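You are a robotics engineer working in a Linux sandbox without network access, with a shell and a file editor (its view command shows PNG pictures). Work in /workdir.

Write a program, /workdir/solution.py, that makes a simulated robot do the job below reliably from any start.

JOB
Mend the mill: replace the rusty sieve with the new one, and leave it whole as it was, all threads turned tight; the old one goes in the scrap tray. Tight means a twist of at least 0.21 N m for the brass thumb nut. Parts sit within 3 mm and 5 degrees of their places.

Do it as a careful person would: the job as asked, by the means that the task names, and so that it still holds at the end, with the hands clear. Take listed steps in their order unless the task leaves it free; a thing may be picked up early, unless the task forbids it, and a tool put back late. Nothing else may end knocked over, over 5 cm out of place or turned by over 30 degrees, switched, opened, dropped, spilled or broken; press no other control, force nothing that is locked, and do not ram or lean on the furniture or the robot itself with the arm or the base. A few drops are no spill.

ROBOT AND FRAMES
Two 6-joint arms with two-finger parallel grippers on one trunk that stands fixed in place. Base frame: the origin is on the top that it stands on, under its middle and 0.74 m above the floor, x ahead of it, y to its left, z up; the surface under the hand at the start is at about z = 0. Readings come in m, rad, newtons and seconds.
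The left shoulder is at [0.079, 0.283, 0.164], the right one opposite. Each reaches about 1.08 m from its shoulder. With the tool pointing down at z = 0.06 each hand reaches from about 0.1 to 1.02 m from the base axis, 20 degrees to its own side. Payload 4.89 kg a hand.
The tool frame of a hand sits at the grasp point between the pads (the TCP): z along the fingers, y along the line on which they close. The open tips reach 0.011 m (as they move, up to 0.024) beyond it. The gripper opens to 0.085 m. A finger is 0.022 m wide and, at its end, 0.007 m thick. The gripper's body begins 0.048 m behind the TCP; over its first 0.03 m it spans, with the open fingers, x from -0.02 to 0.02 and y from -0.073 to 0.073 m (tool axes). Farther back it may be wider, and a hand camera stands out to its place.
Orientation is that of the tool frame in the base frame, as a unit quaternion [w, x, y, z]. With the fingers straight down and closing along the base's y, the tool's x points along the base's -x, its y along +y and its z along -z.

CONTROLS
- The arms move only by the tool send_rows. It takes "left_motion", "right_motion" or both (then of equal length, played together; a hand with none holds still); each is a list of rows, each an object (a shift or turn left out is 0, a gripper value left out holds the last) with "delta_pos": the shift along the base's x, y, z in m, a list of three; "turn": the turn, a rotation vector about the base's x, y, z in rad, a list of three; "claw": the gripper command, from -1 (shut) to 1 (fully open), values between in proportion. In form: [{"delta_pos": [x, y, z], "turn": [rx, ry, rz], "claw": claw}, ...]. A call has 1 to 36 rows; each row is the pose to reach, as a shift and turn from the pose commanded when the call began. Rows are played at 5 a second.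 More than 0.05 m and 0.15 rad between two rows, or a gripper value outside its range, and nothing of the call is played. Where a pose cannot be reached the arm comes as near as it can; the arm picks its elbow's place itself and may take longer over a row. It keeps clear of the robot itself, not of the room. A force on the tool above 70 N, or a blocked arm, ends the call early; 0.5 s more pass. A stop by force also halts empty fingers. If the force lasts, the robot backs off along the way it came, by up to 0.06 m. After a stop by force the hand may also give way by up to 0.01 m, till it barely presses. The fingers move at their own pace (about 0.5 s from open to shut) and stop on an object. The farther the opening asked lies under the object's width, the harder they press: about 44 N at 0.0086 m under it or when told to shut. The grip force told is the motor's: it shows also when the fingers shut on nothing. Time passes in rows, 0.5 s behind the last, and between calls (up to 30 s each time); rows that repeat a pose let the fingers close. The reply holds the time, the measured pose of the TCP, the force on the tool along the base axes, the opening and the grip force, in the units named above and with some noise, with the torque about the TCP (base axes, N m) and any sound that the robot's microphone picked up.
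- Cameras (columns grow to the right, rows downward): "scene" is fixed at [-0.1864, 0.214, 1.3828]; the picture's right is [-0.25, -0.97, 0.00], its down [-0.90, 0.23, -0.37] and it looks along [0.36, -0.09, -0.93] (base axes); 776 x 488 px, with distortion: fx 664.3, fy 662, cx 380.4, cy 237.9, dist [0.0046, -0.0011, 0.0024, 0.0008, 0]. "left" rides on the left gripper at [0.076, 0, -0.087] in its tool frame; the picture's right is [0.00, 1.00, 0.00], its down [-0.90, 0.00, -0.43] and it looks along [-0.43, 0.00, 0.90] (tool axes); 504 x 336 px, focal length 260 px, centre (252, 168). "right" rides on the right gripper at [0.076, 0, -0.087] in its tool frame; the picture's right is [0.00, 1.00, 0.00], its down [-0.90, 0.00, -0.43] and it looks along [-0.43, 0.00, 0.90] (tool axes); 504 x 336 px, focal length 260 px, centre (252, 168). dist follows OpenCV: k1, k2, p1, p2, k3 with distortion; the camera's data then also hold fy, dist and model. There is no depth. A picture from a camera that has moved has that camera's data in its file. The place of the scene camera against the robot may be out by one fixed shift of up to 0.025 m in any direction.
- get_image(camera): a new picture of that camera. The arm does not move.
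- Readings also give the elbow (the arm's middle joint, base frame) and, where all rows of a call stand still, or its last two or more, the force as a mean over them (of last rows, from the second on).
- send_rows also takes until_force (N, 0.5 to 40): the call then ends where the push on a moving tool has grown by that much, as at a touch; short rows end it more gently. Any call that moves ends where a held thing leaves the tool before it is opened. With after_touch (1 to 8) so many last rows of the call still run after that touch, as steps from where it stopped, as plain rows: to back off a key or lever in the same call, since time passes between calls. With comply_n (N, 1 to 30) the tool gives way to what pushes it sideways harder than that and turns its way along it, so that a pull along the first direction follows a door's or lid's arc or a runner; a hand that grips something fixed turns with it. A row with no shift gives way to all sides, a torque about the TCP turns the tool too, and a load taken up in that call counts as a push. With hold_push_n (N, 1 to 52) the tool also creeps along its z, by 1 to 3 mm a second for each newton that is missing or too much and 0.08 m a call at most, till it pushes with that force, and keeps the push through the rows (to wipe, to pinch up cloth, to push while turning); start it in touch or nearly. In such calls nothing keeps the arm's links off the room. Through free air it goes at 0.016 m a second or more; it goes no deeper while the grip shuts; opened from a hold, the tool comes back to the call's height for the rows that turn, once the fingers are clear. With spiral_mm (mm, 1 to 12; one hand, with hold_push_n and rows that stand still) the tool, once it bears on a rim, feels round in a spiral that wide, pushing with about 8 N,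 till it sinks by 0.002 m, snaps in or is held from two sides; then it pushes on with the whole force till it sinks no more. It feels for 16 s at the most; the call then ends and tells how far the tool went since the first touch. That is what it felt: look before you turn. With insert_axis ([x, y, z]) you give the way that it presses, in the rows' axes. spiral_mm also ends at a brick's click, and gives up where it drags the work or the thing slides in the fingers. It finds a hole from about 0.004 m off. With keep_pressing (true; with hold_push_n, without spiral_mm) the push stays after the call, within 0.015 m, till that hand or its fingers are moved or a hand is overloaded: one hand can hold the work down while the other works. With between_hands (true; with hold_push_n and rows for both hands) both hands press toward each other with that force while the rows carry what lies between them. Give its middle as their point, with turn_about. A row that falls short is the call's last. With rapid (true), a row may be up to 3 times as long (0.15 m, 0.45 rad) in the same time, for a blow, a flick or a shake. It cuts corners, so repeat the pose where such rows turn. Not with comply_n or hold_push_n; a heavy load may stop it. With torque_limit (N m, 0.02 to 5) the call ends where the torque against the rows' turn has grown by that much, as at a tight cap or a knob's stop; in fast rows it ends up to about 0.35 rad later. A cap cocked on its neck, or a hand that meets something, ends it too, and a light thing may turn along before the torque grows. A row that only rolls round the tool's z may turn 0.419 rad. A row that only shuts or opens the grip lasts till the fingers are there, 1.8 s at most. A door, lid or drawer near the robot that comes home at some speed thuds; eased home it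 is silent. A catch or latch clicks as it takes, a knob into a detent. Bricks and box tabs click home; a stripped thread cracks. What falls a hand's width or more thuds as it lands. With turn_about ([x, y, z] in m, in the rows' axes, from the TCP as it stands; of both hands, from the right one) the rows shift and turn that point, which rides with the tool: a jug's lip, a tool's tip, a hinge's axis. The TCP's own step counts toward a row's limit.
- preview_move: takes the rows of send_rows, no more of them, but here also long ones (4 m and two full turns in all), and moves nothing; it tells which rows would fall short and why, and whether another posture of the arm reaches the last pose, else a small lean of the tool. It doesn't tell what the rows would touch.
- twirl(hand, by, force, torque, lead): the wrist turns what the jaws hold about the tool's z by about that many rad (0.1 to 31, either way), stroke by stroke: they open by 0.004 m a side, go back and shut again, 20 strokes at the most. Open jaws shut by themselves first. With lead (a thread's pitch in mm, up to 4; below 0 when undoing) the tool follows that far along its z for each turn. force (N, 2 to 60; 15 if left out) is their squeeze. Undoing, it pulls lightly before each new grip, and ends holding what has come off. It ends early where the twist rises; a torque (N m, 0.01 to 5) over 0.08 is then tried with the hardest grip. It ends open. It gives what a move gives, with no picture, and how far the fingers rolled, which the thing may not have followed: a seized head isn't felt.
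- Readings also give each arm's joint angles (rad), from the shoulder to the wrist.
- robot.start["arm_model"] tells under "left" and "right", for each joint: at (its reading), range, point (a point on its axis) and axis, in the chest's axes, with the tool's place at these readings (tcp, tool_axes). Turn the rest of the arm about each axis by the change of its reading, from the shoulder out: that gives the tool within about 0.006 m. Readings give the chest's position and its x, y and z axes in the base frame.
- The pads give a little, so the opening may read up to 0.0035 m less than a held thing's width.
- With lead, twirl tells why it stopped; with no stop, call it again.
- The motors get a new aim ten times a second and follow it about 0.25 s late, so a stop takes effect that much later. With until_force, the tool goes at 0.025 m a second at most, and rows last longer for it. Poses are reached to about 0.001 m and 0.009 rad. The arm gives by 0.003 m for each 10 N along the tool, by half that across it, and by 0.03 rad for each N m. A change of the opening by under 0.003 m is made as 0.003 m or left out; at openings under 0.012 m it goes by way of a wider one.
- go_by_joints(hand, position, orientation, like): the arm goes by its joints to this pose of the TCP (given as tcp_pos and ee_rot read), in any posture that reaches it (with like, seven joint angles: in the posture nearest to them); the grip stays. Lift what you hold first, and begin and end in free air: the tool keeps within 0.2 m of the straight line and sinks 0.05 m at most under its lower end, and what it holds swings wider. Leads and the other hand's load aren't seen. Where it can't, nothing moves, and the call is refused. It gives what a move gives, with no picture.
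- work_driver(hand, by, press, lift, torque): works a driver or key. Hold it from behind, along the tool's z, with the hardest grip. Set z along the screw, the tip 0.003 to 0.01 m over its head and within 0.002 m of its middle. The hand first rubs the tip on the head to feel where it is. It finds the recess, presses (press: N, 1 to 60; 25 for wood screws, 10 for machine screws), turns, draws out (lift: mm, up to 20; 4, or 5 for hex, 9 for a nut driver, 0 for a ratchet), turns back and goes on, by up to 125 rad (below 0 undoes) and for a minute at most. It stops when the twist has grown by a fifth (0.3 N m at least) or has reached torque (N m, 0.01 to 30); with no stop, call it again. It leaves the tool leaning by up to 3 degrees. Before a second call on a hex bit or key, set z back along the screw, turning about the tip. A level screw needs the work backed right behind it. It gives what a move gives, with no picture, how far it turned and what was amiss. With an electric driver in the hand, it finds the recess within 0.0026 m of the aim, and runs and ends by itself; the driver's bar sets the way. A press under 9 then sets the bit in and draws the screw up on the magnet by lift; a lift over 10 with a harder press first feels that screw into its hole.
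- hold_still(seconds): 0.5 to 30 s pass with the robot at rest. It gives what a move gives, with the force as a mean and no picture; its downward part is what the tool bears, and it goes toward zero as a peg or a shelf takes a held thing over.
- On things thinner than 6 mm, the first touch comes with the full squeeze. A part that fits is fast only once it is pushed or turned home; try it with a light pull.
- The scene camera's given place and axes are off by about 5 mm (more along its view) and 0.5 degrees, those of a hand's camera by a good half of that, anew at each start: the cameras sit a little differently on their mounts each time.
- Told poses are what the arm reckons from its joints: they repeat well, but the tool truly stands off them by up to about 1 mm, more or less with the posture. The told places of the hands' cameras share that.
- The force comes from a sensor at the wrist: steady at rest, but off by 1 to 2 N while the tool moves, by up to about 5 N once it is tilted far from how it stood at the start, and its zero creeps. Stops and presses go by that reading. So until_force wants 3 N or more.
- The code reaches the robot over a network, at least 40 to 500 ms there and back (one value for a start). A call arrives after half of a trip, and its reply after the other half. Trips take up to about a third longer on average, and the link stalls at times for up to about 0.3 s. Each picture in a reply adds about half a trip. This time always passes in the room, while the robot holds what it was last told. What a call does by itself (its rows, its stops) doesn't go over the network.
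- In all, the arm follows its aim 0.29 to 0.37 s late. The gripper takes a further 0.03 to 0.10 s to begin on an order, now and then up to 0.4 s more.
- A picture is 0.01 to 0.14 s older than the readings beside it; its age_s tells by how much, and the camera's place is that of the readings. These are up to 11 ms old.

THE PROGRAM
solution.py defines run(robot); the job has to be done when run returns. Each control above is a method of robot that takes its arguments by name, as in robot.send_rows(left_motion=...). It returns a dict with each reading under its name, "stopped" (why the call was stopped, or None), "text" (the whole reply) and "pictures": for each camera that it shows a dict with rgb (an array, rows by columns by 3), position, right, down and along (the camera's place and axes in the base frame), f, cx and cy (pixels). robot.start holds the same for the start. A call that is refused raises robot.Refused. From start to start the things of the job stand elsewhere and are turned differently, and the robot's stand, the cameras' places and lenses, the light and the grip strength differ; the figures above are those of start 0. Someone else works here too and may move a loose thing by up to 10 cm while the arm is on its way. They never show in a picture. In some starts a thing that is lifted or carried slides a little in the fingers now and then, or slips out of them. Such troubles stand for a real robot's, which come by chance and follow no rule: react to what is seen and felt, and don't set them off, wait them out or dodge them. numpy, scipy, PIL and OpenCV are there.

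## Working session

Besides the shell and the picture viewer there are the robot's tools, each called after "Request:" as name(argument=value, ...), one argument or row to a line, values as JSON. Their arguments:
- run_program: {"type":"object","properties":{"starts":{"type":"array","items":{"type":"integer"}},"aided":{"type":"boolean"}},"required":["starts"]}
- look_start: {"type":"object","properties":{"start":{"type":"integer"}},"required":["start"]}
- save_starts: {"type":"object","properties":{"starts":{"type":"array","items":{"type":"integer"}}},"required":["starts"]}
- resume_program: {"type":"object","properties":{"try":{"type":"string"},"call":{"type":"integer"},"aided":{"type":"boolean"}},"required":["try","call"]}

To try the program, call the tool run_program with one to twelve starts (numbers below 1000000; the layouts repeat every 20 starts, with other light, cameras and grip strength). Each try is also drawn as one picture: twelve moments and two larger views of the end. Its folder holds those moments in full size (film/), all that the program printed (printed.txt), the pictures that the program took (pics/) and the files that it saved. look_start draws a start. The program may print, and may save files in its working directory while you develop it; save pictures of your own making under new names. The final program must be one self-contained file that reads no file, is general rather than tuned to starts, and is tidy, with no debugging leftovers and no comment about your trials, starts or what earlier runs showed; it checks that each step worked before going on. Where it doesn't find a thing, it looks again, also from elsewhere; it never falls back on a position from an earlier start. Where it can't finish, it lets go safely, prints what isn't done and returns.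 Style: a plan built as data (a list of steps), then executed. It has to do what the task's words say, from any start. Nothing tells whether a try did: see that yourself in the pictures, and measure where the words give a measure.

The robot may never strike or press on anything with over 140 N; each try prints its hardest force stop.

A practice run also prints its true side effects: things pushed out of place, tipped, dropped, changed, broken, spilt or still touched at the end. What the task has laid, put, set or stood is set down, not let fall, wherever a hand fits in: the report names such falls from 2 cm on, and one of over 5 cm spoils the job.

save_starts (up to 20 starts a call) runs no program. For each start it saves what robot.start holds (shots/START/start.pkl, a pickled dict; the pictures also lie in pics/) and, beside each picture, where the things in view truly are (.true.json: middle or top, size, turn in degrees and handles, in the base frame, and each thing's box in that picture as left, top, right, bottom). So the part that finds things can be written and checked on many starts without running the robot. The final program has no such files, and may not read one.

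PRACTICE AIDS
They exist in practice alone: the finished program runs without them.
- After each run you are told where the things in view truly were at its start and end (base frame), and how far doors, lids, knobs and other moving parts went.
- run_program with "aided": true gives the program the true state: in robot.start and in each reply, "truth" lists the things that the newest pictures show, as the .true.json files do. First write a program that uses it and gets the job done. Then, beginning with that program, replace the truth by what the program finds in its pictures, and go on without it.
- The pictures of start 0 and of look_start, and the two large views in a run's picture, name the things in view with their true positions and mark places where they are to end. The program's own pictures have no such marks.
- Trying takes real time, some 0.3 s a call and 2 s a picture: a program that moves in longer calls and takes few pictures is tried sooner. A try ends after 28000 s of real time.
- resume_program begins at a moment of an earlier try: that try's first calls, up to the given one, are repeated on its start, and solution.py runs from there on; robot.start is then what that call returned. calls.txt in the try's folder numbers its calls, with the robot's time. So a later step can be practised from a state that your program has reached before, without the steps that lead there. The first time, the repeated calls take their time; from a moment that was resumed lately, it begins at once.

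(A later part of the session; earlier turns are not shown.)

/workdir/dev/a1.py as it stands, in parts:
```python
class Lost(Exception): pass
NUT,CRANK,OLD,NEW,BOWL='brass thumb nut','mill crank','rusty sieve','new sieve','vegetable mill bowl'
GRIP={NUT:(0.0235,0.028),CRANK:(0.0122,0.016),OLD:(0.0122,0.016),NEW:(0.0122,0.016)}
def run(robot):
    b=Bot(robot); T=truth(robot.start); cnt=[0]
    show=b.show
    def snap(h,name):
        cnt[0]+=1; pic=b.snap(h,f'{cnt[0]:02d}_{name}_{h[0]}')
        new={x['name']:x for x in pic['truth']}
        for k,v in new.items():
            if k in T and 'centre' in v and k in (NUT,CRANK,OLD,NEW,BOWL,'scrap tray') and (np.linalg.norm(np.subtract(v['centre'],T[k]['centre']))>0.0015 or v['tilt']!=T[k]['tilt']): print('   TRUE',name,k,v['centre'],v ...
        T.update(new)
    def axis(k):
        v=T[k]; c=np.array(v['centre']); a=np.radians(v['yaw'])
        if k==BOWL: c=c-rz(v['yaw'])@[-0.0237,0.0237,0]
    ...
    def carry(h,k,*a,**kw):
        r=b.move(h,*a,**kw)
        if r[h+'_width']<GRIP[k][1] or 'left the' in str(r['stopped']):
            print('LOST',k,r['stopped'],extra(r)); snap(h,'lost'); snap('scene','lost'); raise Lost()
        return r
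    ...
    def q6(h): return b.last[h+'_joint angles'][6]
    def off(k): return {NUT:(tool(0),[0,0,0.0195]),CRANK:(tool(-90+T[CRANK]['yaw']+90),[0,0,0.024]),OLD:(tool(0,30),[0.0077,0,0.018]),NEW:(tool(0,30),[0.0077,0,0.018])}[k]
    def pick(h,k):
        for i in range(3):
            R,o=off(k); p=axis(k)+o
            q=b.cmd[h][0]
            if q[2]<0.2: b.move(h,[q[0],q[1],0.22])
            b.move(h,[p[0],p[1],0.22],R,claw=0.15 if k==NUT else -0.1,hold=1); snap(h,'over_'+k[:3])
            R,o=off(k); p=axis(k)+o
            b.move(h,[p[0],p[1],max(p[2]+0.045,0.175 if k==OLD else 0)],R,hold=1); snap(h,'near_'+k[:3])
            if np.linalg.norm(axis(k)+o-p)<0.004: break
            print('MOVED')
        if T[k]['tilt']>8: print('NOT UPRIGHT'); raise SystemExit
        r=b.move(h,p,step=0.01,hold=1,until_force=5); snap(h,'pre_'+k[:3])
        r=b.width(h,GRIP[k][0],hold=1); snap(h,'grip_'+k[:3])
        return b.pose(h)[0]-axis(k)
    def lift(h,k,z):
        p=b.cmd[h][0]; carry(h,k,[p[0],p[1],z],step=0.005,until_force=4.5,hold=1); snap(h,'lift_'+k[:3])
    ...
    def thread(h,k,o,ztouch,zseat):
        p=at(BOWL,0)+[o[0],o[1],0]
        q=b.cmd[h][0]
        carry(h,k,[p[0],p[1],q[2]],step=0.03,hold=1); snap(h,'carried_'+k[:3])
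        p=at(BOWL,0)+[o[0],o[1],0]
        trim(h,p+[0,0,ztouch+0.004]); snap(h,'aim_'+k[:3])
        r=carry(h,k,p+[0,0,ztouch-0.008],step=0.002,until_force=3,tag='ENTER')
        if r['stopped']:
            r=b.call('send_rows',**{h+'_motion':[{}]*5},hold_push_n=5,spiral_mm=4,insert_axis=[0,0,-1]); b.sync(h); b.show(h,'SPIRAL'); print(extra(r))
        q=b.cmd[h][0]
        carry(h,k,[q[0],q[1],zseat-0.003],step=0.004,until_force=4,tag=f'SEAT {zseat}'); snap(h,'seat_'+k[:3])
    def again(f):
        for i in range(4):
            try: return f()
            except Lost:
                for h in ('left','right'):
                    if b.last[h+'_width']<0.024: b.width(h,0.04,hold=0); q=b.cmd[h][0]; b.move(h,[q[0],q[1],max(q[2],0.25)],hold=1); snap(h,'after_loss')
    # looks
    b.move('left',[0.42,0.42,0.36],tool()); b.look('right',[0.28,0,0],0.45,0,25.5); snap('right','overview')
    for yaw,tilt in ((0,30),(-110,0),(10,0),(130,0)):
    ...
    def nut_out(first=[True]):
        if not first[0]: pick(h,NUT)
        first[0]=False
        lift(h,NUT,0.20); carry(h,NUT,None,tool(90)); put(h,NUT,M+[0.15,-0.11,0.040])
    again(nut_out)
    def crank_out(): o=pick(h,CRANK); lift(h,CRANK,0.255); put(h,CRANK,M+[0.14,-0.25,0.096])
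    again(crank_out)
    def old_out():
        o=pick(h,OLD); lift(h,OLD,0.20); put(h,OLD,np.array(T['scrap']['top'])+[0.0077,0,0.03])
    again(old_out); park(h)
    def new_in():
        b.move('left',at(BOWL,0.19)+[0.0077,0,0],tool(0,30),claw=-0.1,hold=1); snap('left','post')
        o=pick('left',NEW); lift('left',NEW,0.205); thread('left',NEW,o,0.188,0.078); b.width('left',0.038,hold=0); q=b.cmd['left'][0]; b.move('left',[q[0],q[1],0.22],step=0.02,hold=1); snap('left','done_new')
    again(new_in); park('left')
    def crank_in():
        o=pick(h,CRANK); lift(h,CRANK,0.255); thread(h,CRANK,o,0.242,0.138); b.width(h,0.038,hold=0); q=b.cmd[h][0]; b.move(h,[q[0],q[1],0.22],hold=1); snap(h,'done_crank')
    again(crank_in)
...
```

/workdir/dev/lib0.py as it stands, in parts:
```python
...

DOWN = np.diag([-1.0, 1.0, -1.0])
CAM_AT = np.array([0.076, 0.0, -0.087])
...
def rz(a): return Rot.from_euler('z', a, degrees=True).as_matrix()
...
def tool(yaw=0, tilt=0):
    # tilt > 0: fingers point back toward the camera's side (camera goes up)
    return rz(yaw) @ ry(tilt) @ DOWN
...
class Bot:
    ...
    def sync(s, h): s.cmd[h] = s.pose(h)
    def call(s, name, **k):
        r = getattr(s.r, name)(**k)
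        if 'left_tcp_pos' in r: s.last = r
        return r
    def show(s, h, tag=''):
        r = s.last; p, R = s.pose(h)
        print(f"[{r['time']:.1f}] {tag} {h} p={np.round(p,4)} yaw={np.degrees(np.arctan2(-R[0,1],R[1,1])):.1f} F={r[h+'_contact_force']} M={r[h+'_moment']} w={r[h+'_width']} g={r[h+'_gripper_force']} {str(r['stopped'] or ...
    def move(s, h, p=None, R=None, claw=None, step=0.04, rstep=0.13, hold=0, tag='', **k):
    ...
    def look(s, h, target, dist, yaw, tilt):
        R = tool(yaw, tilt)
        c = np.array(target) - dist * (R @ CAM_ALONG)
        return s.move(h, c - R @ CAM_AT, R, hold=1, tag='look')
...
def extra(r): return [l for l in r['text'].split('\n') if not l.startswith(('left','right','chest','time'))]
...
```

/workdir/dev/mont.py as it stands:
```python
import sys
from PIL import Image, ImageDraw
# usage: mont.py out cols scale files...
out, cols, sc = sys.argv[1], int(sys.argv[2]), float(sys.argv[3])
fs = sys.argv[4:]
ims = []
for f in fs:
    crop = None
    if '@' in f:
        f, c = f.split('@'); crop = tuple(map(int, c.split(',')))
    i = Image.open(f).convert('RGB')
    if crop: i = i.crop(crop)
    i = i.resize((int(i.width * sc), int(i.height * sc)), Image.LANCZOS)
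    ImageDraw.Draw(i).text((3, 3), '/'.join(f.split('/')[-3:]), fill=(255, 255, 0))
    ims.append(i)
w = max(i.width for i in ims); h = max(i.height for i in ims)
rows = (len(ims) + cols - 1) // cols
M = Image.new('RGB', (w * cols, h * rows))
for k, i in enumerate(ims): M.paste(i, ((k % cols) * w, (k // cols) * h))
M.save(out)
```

```bash
cd /workdir/; grep -E "TRUE|PULL|SET|ENTER|SPIRAL|SEAT|LOST|MOVED|since|roll q6" runs/012_start0/printed.txt | sed -e 's/stopped in row/STOP/; s/(.*hand).*//' | cut -c1-150; ls runs/012_start0/*.png | xargs -n1 basename | tr '\n' ' '
```

```text
[65.7] roll q6=2.002 right p=[0.2418 0.0179 0.1659] yaw=-63.6 F=[-0.5, -0.4, 0.7] M=[-0.04, -0.05, 0.01] w=0.0312 g=34.1 
[68.9] roll q6=-2.602 right p=[0.2419 0.0179 0.1668] yaw=-159.8 F=[-0.4, -0.5, 0.2] M=[0.11, -0.02, -0.02] w=0.0312 g=34.3 
[78.3] roll q6=-2.602 right p=[0.2422 0.0182 0.1676] yaw=-160.0 F=[-0.9, -1.2, 1.2] M=[0.14, -0.07, -0.02] w=0.0315 g=34.6 
[87.7] roll q6=-2.597 right p=[0.2418 0.018  0.169 ] yaw=-160.2 F=[-0.4, -1.3, 0.4] M=[0.14, -0.07, -0.02] w=0.0315 g=35.0 
[97.0] roll q6=-2.604 right p=[0.242  0.0179 0.1699] yaw=-159.9 F=[0.1, -1.1, 1.0] M=[0.1, 0.0, -0.01] w=0.0315 g=34.7 
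[106.5] roll q6=-2.601 right p=[0.2415 0.0175 0.1706] yaw=-160.0 F=[-0.1, -0.5, 0.1] M=[0.06, -0.06, -0.02] w=0.0319 g=34.8 
[115.9] roll q6=-2.599 right p=[0.2421 0.0181 0.1715] yaw=-160.0 F=[-0.4, -0.3, 1.0] M=[0.08, -0.05, -0.03] w=0.0319 g=34.0 
[125.2] roll q6=-2.602 right p=[0.2421 0.018  0.1729] yaw=-160.0 F=[-0.3, -0.1, 0.7] M=[0.11, 0.0, -0.02] w=0.0319 g=34.6 
[126.7] PULL err=[ 0.1  0.  -5.3] right p=[0.2421 0.018  0.1729] yaw=-160.0 F=[0.1, -0.6, 0.2] M=[0.1, 0.03, 0.03] w=0.0319 g=34.2 STOP 4 
[137.1] roll q6=-2.602 right p=[0.2421 0.018  0.1735] yaw=-159.7 F=[-0.2, -0.9, 0.0] M=[0.09, -0.04, 0.02] w=0.0319 g=34.5 
[139.1] PULL err=[ 0.   0.  -0.7] right p=[0.242  0.018  0.1785] yaw=-160.0 F=[0.2, -0.4, -0.5] M=[0.04, 0.01, 0.0] w=0.0319 g=34.4 
   TRUE off_nut mill crank [0.243, 0.0, 0.114] -86.0 1
   TRUE off_nut brass thumb nut [0.242, 0.018, 0.159] 136.0 0
   TRUE lift_bra brass thumb nut [0.241, 0.018, 0.181] 136.0 0
   TRUE carried_bra brass thumb nut [0.391, -0.091, 0.18] 26.0 0
[160.8] SET err=[-0.2  0.1  5.6] right p=[ 0.3914 -0.0918  0.0396] yaw=90.3 F=[0.1, -1.1, 1.0] M=[0.15, 0.01, 0.01] w=0.0319 g=34.5 STOP 9 
   TRUE set_bra brass thumb nut [0.391, -0.092, 0.021] 26.0 0
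   TRUE lift_mil mill crank [0.242, 0.0, 0.231] -87.0 1
   TRUE carried_mil mill crank [0.383, -0.248, 0.231] -87.0 1
[191.2] SET err=[ 0.4 -0.1  6.6] right p=[ 0.382  -0.232   0.0966] yaw=-86.1 F=[-0.8, -0.6, -1.5] M=[0.11, -0.12, 0.01] w=0.0201 g=34.9 STOP 8 
   TRUE set_mil mill crank [0.383, -0.248, 0.072] -87.0 0
   TRUE lift_rus rusty sieve [0.242, 0.017, 0.182] -87.0 0
   TRUE carried_rus rusty sieve [0.227, -0.208, 0.182] -87.0 0
[221.1] SET err=[0.3 0.7 6.5] right p=[ 0.235  -0.2073  0.0465] yaw=0.0 F=[-0.9, -1.4, 1.2] M=[0.13, -0.16, -0.08] w=0.0201 g=34.7 STOP 8 
   TRUE set_rus rusty sieve [0.227, -0.208, 0.028] -87.0 0
LOST new sieve STOP 7 
   TRUE lift_new new sieve [0.189, 0.205, 0.186] -81.0 0
   TRUE carried_new new sieve [0.242, 0.018, 0.186] -78.0 0
   TRUE aim_new new sieve [0.243, 0.019, 0.173] -78.0 0
[279.3] ENTER err=[0.5 0.1 6.2] left p=[0.2498 0.0185 0.1862] yaw=-0.2 F=[-1.3, -0.8, -1.3] M=[0.0, -0.1, 0.03] w=0.0198 g=26.0 STOP 5 
[292.1] SPIRAL left p=[0.2499 0.0186 0.1067] yaw=-0.2 F=[-1.2, 0.0, -1.1] M=[-0.02, -0.13, 0.05] w=0.0182 g=23.3 
[294.7] SEAT 0.078 err=[ 0.1 -0.1  3.5] left p=[0.25   0.0185 0.0785] yaw=-0.2 F=[-0.7, -0.5, 0.4] M=[0.0, -0.09, 0.05] w=0.0182 g=23.1 STOP 8 
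   TRUE seat_new new sieve [0.241, 0.018, 0.06] -69.0 0
   TRUE lift_mil mill crank [0.382, -0.248, 0.231] -86.0 0
   TRUE carried_mil mill crank [0.242, 0.001, 0.231] -86.0 0
   TRUE aim_mil mill crank [0.243, 0.002, 0.221] -86.0 0
[331.6] ENTER err=[0.  0.2 0.4] right p=[0.2418 0.0174 0.2344] yaw=-87.3 F=[-0.9, -0.4, -1.2] M=[0.07, -0.13, 0.03] w=0.0201 g=35.0 
[334.5] SEAT 0.138 err=[ 0.1  0.3 64. ] right p=[0.2419 0.0175 0.199 ] yaw=-87.3 F=[-0.9, -0.9, -1.3] M=[0.14, -0.13, 0.0] w=0.0201 g=34.5 STOP 11 
   TRUE seat_mil mill crank [0.243, 0.002, 0.175] -86.0 0
   TRUE done_crank mill crank [0.245, 0.001, 0.114] -78.0 1
   TRUE lift_bra brass thumb nut [0.391, -0.092, 0.18] 25.0 0
   TRUE carried_bra brass thumb nut [0.241, 0.019, 0.18] 25.0 0
   TRUE aim_bra brass thumb nut [0.242, 0.019, 0.17] 25.0 0
[373.2] ENTER err=[0. 0. 7.] right p=[0.2415 0.0188 0.185 ] yaw=-0.0 F=[-0.3, -1.0, 0.2] M=[0.13, -0.05, 0.0] w=0.0319 g=34.9 STOP 5 
[376.7] SPIRAL right p=[0.2407 0.0183 0.174 ] yaw=-0.0 F=[-0.2, -0.6, 0.9] M=[0.11, -0.02, 0.0] w=0.0319 g=34.7 STOP 5 
['the right tool went since the first touch: [-0.0004, -0.0004, -0.0109]', 'STOP 5 
[377.9] SEAT 0.174 err=[0. 0. 3.] right p=[0.2407 0.0183 0.174 ] yaw=-0.0 F=[-0.6, -0.6, 1.4] M=[0.13, -0.09, 0.0] w=0.0319 g=34.8 STOP 1 
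   TRUE seat_bra brass thumb nut [0.241, 0.018, 0.154] 25.0 0
[380.1] roll q6=2.594 right p=[0.241  0.0185 0.1736] yaw=-97.5 F=[0.5, -1.0, 0.7] M=[0.13, 0.0, 0.04] w=0.0319 g=34.7 
[389.4] roll q6=2.595 right p=[0.2411 0.0178 0.1723] yaw=-97.5 F=[-0.9, -0.6, 0.2] M=[0.11, -0.12, 0.04] w=0.0319 g=34.9 
[399.3] roll q6=2.599 right p=[0.241  0.0182 0.1713] yaw=-97.7 F=[-0.6, -0.7, 0.7] M=[0.08, -0.08, 0.04] w=0.0319 g=34.9 
[408.7] roll q6=2.595 right p=[0.2412 0.0181 0.1707] yaw=-97.5 F=[-0.2, -0.3, -0.2] M=[0.04, 0.0, 0.03] w=0.0319 g=34.7 
[418.6] roll q6=2.601 right p=[0.2413 0.0177 0.1694] yaw=-97.9 F=[-0.7, -1.0, 0.1] M=[0.1, -0.08, 0.03] w=0.0315 g=34.5 
[428.0] roll q6=2.597 right p=[0.2412 0.0177 0.1686] yaw=-97.5 F=[-0.8, -0.6, 0.2] M=[0.08, -0.08, 0.03] w=0.0315 g=34.4 
[437.3] roll q6=2.597 right p=[0.2412 0.0183 0.1674] yaw=-97.5 F=[0.1, -0.5, 0.6] M=[0.06, -0.14, 0.03] w=0.0312 g=33.6 
[449.4] roll q6=2.489 right p=[0.2412 0.018  0.1665] yaw=-91.5 F=[-0.7, -0.5, 0.9] M=[0.03, -0.08, -0.21] w=0.0308 g=34.6 STOP 26 
   TRUE done_nut mill crank [0.244, 0.002, 0.114] -79.0 0
   TRUE done_nut brass thumb nut [0.241, 0.018, 0.146] 6.0 0
01_overview_r.png 02_calib_r.png 03_calib_r.png 04_calib_r.png 05_calib_r.png 06_overview_l.png 07_calib_l.png 08_calib_l.png 09_calib_l.png 10_calib_l.png 11_handle_l.png 12_over_nut_r.png 13_pre_nut_r.png 14_off_nut_r.png 15_lift_bra_r.png 16_carried_bra_r.png 17_set_bra_r.png 18_left_bra_r.png 19_over_mil_r.png 20_near_mil_r.png 21_pre_mil_r.png 22_grip_mil_r.png 23_lift_mil_r.png 24_carried_mil_r.png 25_set_mil_r.png 26_left_mil_r.png 27_over_rus_r.png 28_near_rus_r.png 29_pre_rus_r.png 30_grip_rus_r.png 31_lift_rus_r.png 32_carried_rus_r.png 33_set_rus_r.png 34_left_rus_r.png 35_post_l.png 36_over_new_l.png 37_near_new_l.png 38_pre_new_l.png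 39_grip_new_l.png 40_lost_l.png 41_lost_s.png 42_after_loss_l.png 43_post_l.png 44_over_new_l.png 45_near_new_l.png 46_pre_new_l.png 47_grip_new_l.png 48_lift_new_l.png 49_carried_new_l.png 50_aim_new_l.png 51_seat_new_l.png 52_done_new_l.png 53_over_mil_r.png 54_near_mil_r.png 55_pre_mil_r.png 56_grip_mil_r.png 57_lift_mil_r.png 58_carried_mil_r.png 59_aim_mil_r.png 60_seat_mil_r.png 61_done_crank_r.png 62_handle_l.png 63_over_bra_r.png 64_near_bra_r.png 65_pre_bra_r.png 66_grip_bra_r.png 67_lift_bra_r.png 68_carried_bra_r.png 69_aim_bra_r.png 70_seat_bra_r.png 71_done_nut_r.png 72_end_s.png film.png 
```

```bash
cd /workdir/; grep -n "LOST" -B8 -A22 runs/012_start0/printed.txt | cut -c1-210; cd runs/012_start0;  python3 ../../dev/mont.py ../../v/a.png 3 1 38_pre_new_l.png 39_grip_new_l.png 40_lost_l.png 47_grip_new_l.png 48_lift_new_l.png 50_aim_new_l.png 51_seat_new_l.png 60_seat_mil_r.png ../012_start2/*_lost_r.png
```

```text
98-[228.5]  err=[ 0.2 -1.   0.2] right p=[ 0.4202 -0.421   0.3602] yaw=-0.1 F=[-0.3, -0.7, 0.0] M=[0.1, -0.05, 0.01] w=0.038 g=0.0 
99-[231.9]  err=[-0.3  0.6 -0.6] left p=[0.249  0.0187 0.1894] yaw=0.0 F=[-1.4, -0.3, -0.2] M=[0.01, -0.17, 0.03] w=0.0388 g=0.1 
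100-[233.3]  err=[0.2 1.1 0.3] left p=[0.2495 0.0192 0.2203] yaw=0.1 F=[-1.3, 0.1, -0.7] M=[-0.05, -0.13, 0.06] w=0.0388 g=0.0 
101-[235.3]  err=[0.1 0.4 0. ] left p=[0.1958 0.2054 0.22  ] yaw=0.2 F=[-1.2, -0.5, -0.5] M=[0.02, -0.14, 0.02] w=0.0388 g=0.1 
102-[237.5]  err=[-0.6  0.3  0.3] left p=[0.1951 0.2053 0.0873] yaw=0.1 F=[-1.2, -0.3, -0.2] M=[0.02, -0.14, 0.03] w=0.0388 g=0.1 
103-[240.7]  err=[-0.4  0.4 -0.2] left p=[0.1953 0.2054 0.0418] yaw=0.1 F=[-1.1, -0.2, -0.2] M=[0.0, -0.14, 0.04] w=0.0388 g=0.1 
104-[242.5] grip err=[-0.4  0.4 -0.1] left p=[0.1953 0.2054 0.0419] yaw=0.0 F=[-1.3, -0.3, -0.5] M=[0.0, -0.16, 0.04] w=0.0201 g=31.4 
105-[244.8]  err=[  -0.2    0.4 -130.2] left p=[0.1955 0.2054 0.0748] yaw=0.2 F=[-1.2, -0.1, -0.4] M=[-0.01, -0.13, 0.04] w=0.0118 g=0.0 stopped in row 7 (left hand): the held thing left the tool; the commanded
106:LOST new sieve stopped in row 7 (left hand): the held thing left the tool; the commanded pose is now the measured one ['stopped in row 7 (left hand): the held thing left the tool; the commanded pose is now 
107-[246.8] grip err=[0. 0. 0.] left p=[0.1955 0.2054 0.0748] yaw=0.2 F=[-0.9, -0.1, -0.7] M=[-0.02, -0.08, 0.04] w=0.0395 g=0.2 
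108-[248.9]  err=[-0.4  0.2 -0.2] left p=[0.1951 0.2056 0.2498] yaw=0.2 F=[-1.2, 0.1, -0.6] M=[-0.02, -0.1, 0.04] w=0.0395 g=0.0 
109-[251.4]  err=[ 0.2  0.3 -0.5] left p=[0.2495 0.0184 0.1895] yaw=-0.2 F=[-1.0, -0.2, -0.2] M=[0.0, -0.11, 0.03] w=0.0395 g=0.1 
110-[252.7]  err=[-0.2  0.3 -0.2] left p=[0.2491 0.0184 0.2198] yaw=-0.2 F=[-1.1, -0.4, -0.5] M=[0.02, -0.12, 0.02] w=0.0395 g=0.0 
111-[254.8]  err=[-0.8 -0.3  0. ] left p=[0.1949 0.2047 0.22  ] yaw=-0.0 F=[-0.9, -0.5, -0.5] M=[0.04, -0.09, 0.02] w=0.0395 g=0.0 
112-[256.9]  err=[-0.3  0.5  0.7] left p=[0.1954 0.2055 0.0877] yaw=-0.2 F=[-0.9, -0.2, -0.6] M=[0.02, -0.08, 0.03] w=0.0395 g=0.1 
113-[260.1]  err=[-0.1  0.3  0.5] left p=[0.1956 0.2053 0.0425] yaw=-0.2 F=[-1.2, -0.2, 0.0] M=[0.01, -0.15, 0.04] w=0.0395 g=0.1 
114-[261.9] grip err=[0.  0.3 0.5] left p=[0.1957 0.2053 0.0425] yaw=-0.2 F=[-1.5, -0.2, 0.6] M=[0.0, -0.18, 0.03] w=0.0201 g=31.8 
115-[269.8]  err=[ 0.2 -0.1 -0.2] left p=[0.1959 0.2049 0.2048] yaw=-0.2 F=[-1.3, -0.3, -1.4] M=[0.02, -0.15, 0.04] w=0.0198 g=30.6 
116-   TRUE lift_new new sieve [0.189, 0.205, 0.186] -81.0 0
117-[273.2]  err=[-0.3 -0.3 -0.4] left p=[0.249  0.0181 0.2046] yaw=-0.2 F=[-1.2, 0.3, -0.9] M=[-0.06, -0.14, 0.07] w=0.0198 g=25.9 
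118-   TRUE carried_new new sieve [0.242, 0.018, 0.186] -78.0 0
119-[274.8]  err=[-0.3 -0.2 -0.4] left p=[0.249  0.0182 0.1916] yaw=-0.2 F=[-1.0, -0.3, -0.7] M=[0.02, -0.14, 0.04] w=0.0198 g=26.5 
120-[276.0] trim err=[-0.4 -0.2 -0.4] left p=[0.2489 0.0182 0.1916] yaw=-0.2 F=[-1.0, -0.1, -0.9] M=[0.01, -0.12, 0.05] w=0.0198 g=26.2 
121-[277.3] trim err=[ 1.   0.3 -0.4] left p=[0.2503 0.0187 0.1916] yaw=-0.2 F=[-1.0, -0.3, -1.1] M=[0.02, -0.11, 0.04] w=0.0198 g=26.4 
122-   TRUE aim_new new sieve [0.243, 0.019, 0.173] -78.0 0
123-[279.3] ENTER err=[0.5 0.1 6.2] left p=[0.2498 0.0185 0.1862] yaw=-0.2 F=[-1.3, -0.8, -1.3] M=[0.0, -0.1, 0.03] w=0.0198 g=26.0 stopped in row 5 (left hand): the force on the tool changed by as much as was 
124-[292.1] SPIRAL left p=[0.2499 0.0186 0.1067] yaw=-0.2 F=[-1.2, 0.0, -1.1] M=[-0.02, -0.13, 0.05] w=0.0182 g=23.3 
125-[]
126-[294.7] SEAT 0.078 err=[ 0.1 -0.1  3.5] left p=[0.25   0.0185 0.0785] yaw=-0.2 F=[-0.7, -0.5, 0.4] M=[0.0, -0.09, 0.05] w=0.0182 g=23.1 stopped in row 8 (left hand): the force on the tool changed by as much
127-   TRUE seat_new new sieve [0.241, 0.018, 0.06] -69.0 0
128-[296.3] grip err=[ 0.   0.  -0.1] left p=[0.25   0.0185 0.0784] yaw=-0.2 F=[-0.9, -0.2, -0.1] M=[0.01, -0.11, 0.03] w=0.038 g=0.1 
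```

View /workdir/v/a.png

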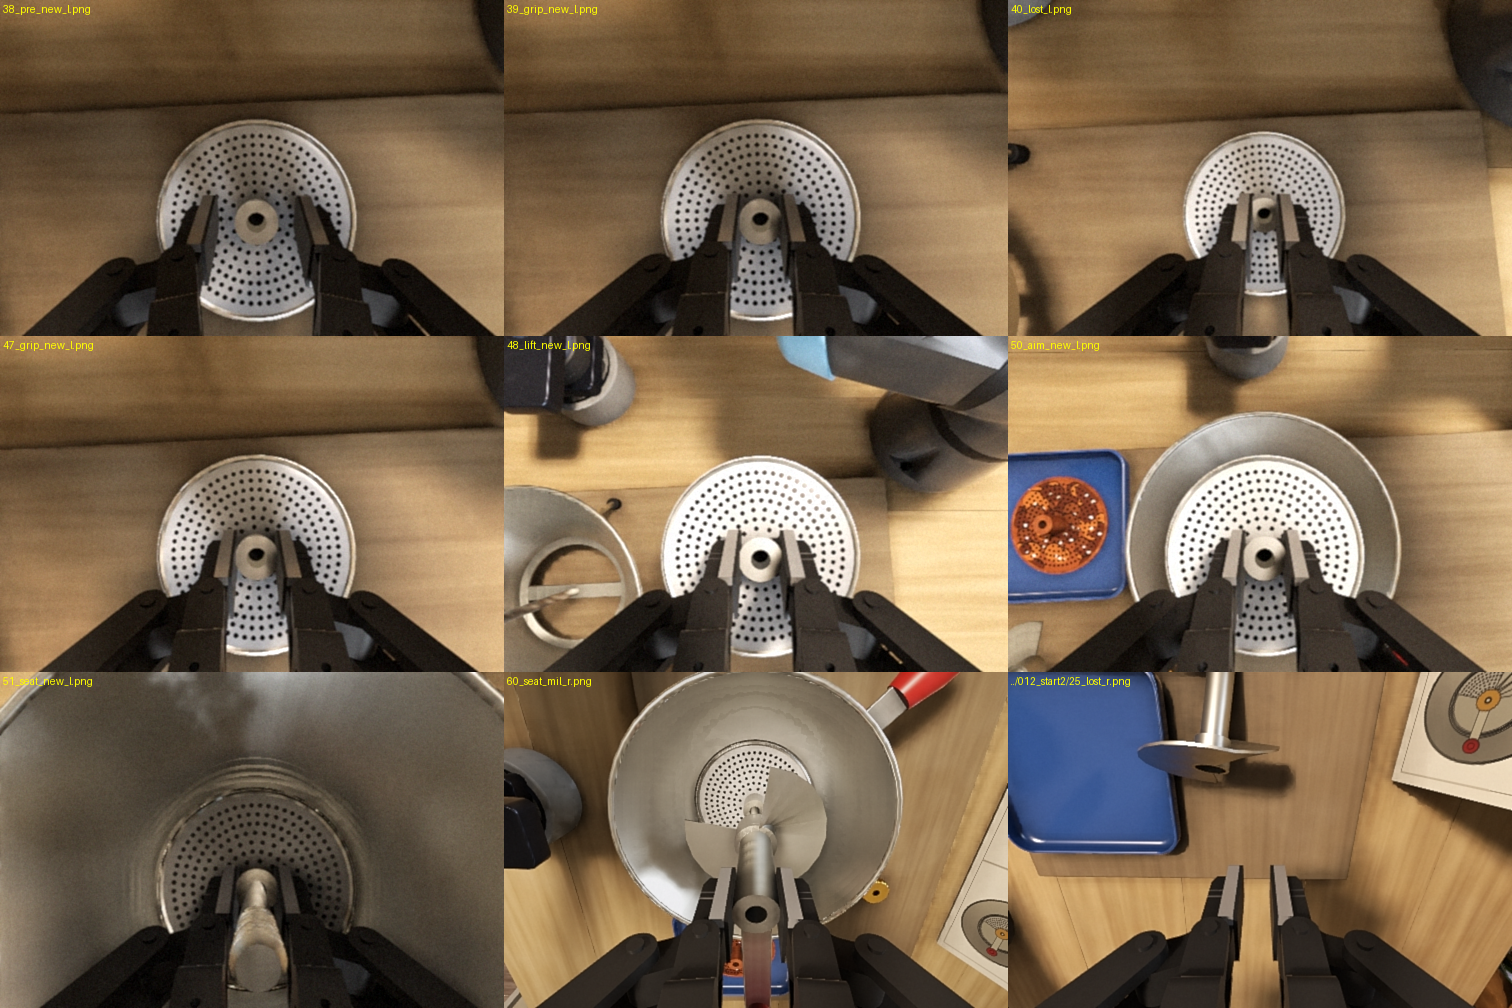

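```bash
cd /workdir
python3 - <<'EOF'
s=open('dev/lib0.py').read()
s=s.replace("DOWN = np.diag","""_log = open('log.txt', 'w')
import builtins
def print(*a): builtins.print(*a, file=_log, flush=True)
DOWN = np.diag""",1)
open('dev/lib0.py','w').write(s)
s=open('dev/a1.py').read()
s=s.replace("CRANK:(0.0122,0.016),OLD:(0.0122,0.016),NEW:(0.0122,0.016)","CRANK:(0.010,0.015),OLD:(0.010,0.015),NEW:(0.010,0.015)")
s=s.replace("OLD:(tool(0,30),[0.0077,0,0.018]),NEW:(tool(0,30),[0.0077,0,0.018])","OLD:(tool(T[OLD]['yaw']%45-22.5,30),rz(T[OLD]['yaw']%45-22.5)@[0.0077,0,0.018]),NEW:(tool(T[NEW]['yaw']%45-22.5,30),rz(T[NEW]['yaw']%45-22.5)@[0.0077,0,0.018])")
s=s.replace("CRANK:(tool(-90+T[CRANK]['yaw']+90)","CRANK:(tool(T[CRANK]['yaw']+180*FLIP)")
s=s.replace("    show=b.show\n","    FLIP=int(robot.start['left_tcp_pos'][0]*10000)%2; print('FLIP',FLIP)\n")
s=s.replace("""        if T[k]['tilt']>8: print('NOT UPRIGHT'); raise SystemExit
""","")
s=s.replace("""    def pick(h,k):
        for i in range(3):
""","""    def pick(h,k):
        for i in range(3):
            if T[k]['tilt']>8:
                print('NOT UPRIGHT',T[k]); c=np.array(T[k]['centre'])
                q=b.cmd[h][0]; b.move(h,[q[0],q[1],0.28])
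                for yaw,tilt,d in ((0,25,0.36),(0,0,0.3),(90,0,0.3),(-90,0,0.3),(0,45,0.3)):
                    b.look(h,c,d,yaw,tilt); snap(h,'fallen')
                raise SystemExit
""")
s=s.replace("""        r=carry(h,k,p+[0,0,ztouch-0.008],step=0.002,until_force=3,tag='ENTER')
        if r['stopped']:
            r=b.call('send_rows',**{h+'_motion':[{}]*5},hold_push_n=5,spiral_mm=4,insert_axis=[0,0,-1]); b.sync(h); b.show(h,'SPIRAL'); print(extra(r))
        q=b.cmd[h][0]
        carry(h,k,[q[0],q[1],zseat-0.003],step=0.004,until_force=4,tag=f'SEAT {zseat}'); snap(h,'seat_'+k[:3])
""","""        for i in range(4):
            q=b.cmd[h][0]
            carry(h,k,[q[0],q[1],zseat-0.004],step=0.004,until_force=3,tag=f'SEAT {zseat}')
            if b.cmd[h][0][2]<zseat+0.003: break
            r=b.call('send_rows',**{h+'_motion':[{}]*5},hold_push_n=5,spiral_mm=4,insert_axis=[0,0,-1]); b.sync(h); b.show(h,'SPIRAL'); print(extra(r))
        snap(h,'seat_'+k[:3])
""")
s=s.replace("thread(h,CRANK,o,0.242,0.138)","thread(h,CRANK,o,0.244,0.138)").replace("lift(h,CRANK,0.255)","lift(h,CRANK,0.25)").replace("lift(h,OLD,0.20)","lift(h,OLD,0.196)").replace("lift('left',NEW,0.205)","lift('left',NEW,0.196)").replace("NUT,0.20)","NUT,0.194)")
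s=s.replace("np.array(T['scrap']['top'])+[0.0077,0,0.03]","np.array(T['scrap']['top'])+[o[0],o[1],0.03]")
open('dev/a1.py','w').write(s)
EOF
cat dev/lib0.py dev/a1.py > solution.py
```

```text
(no output)
```

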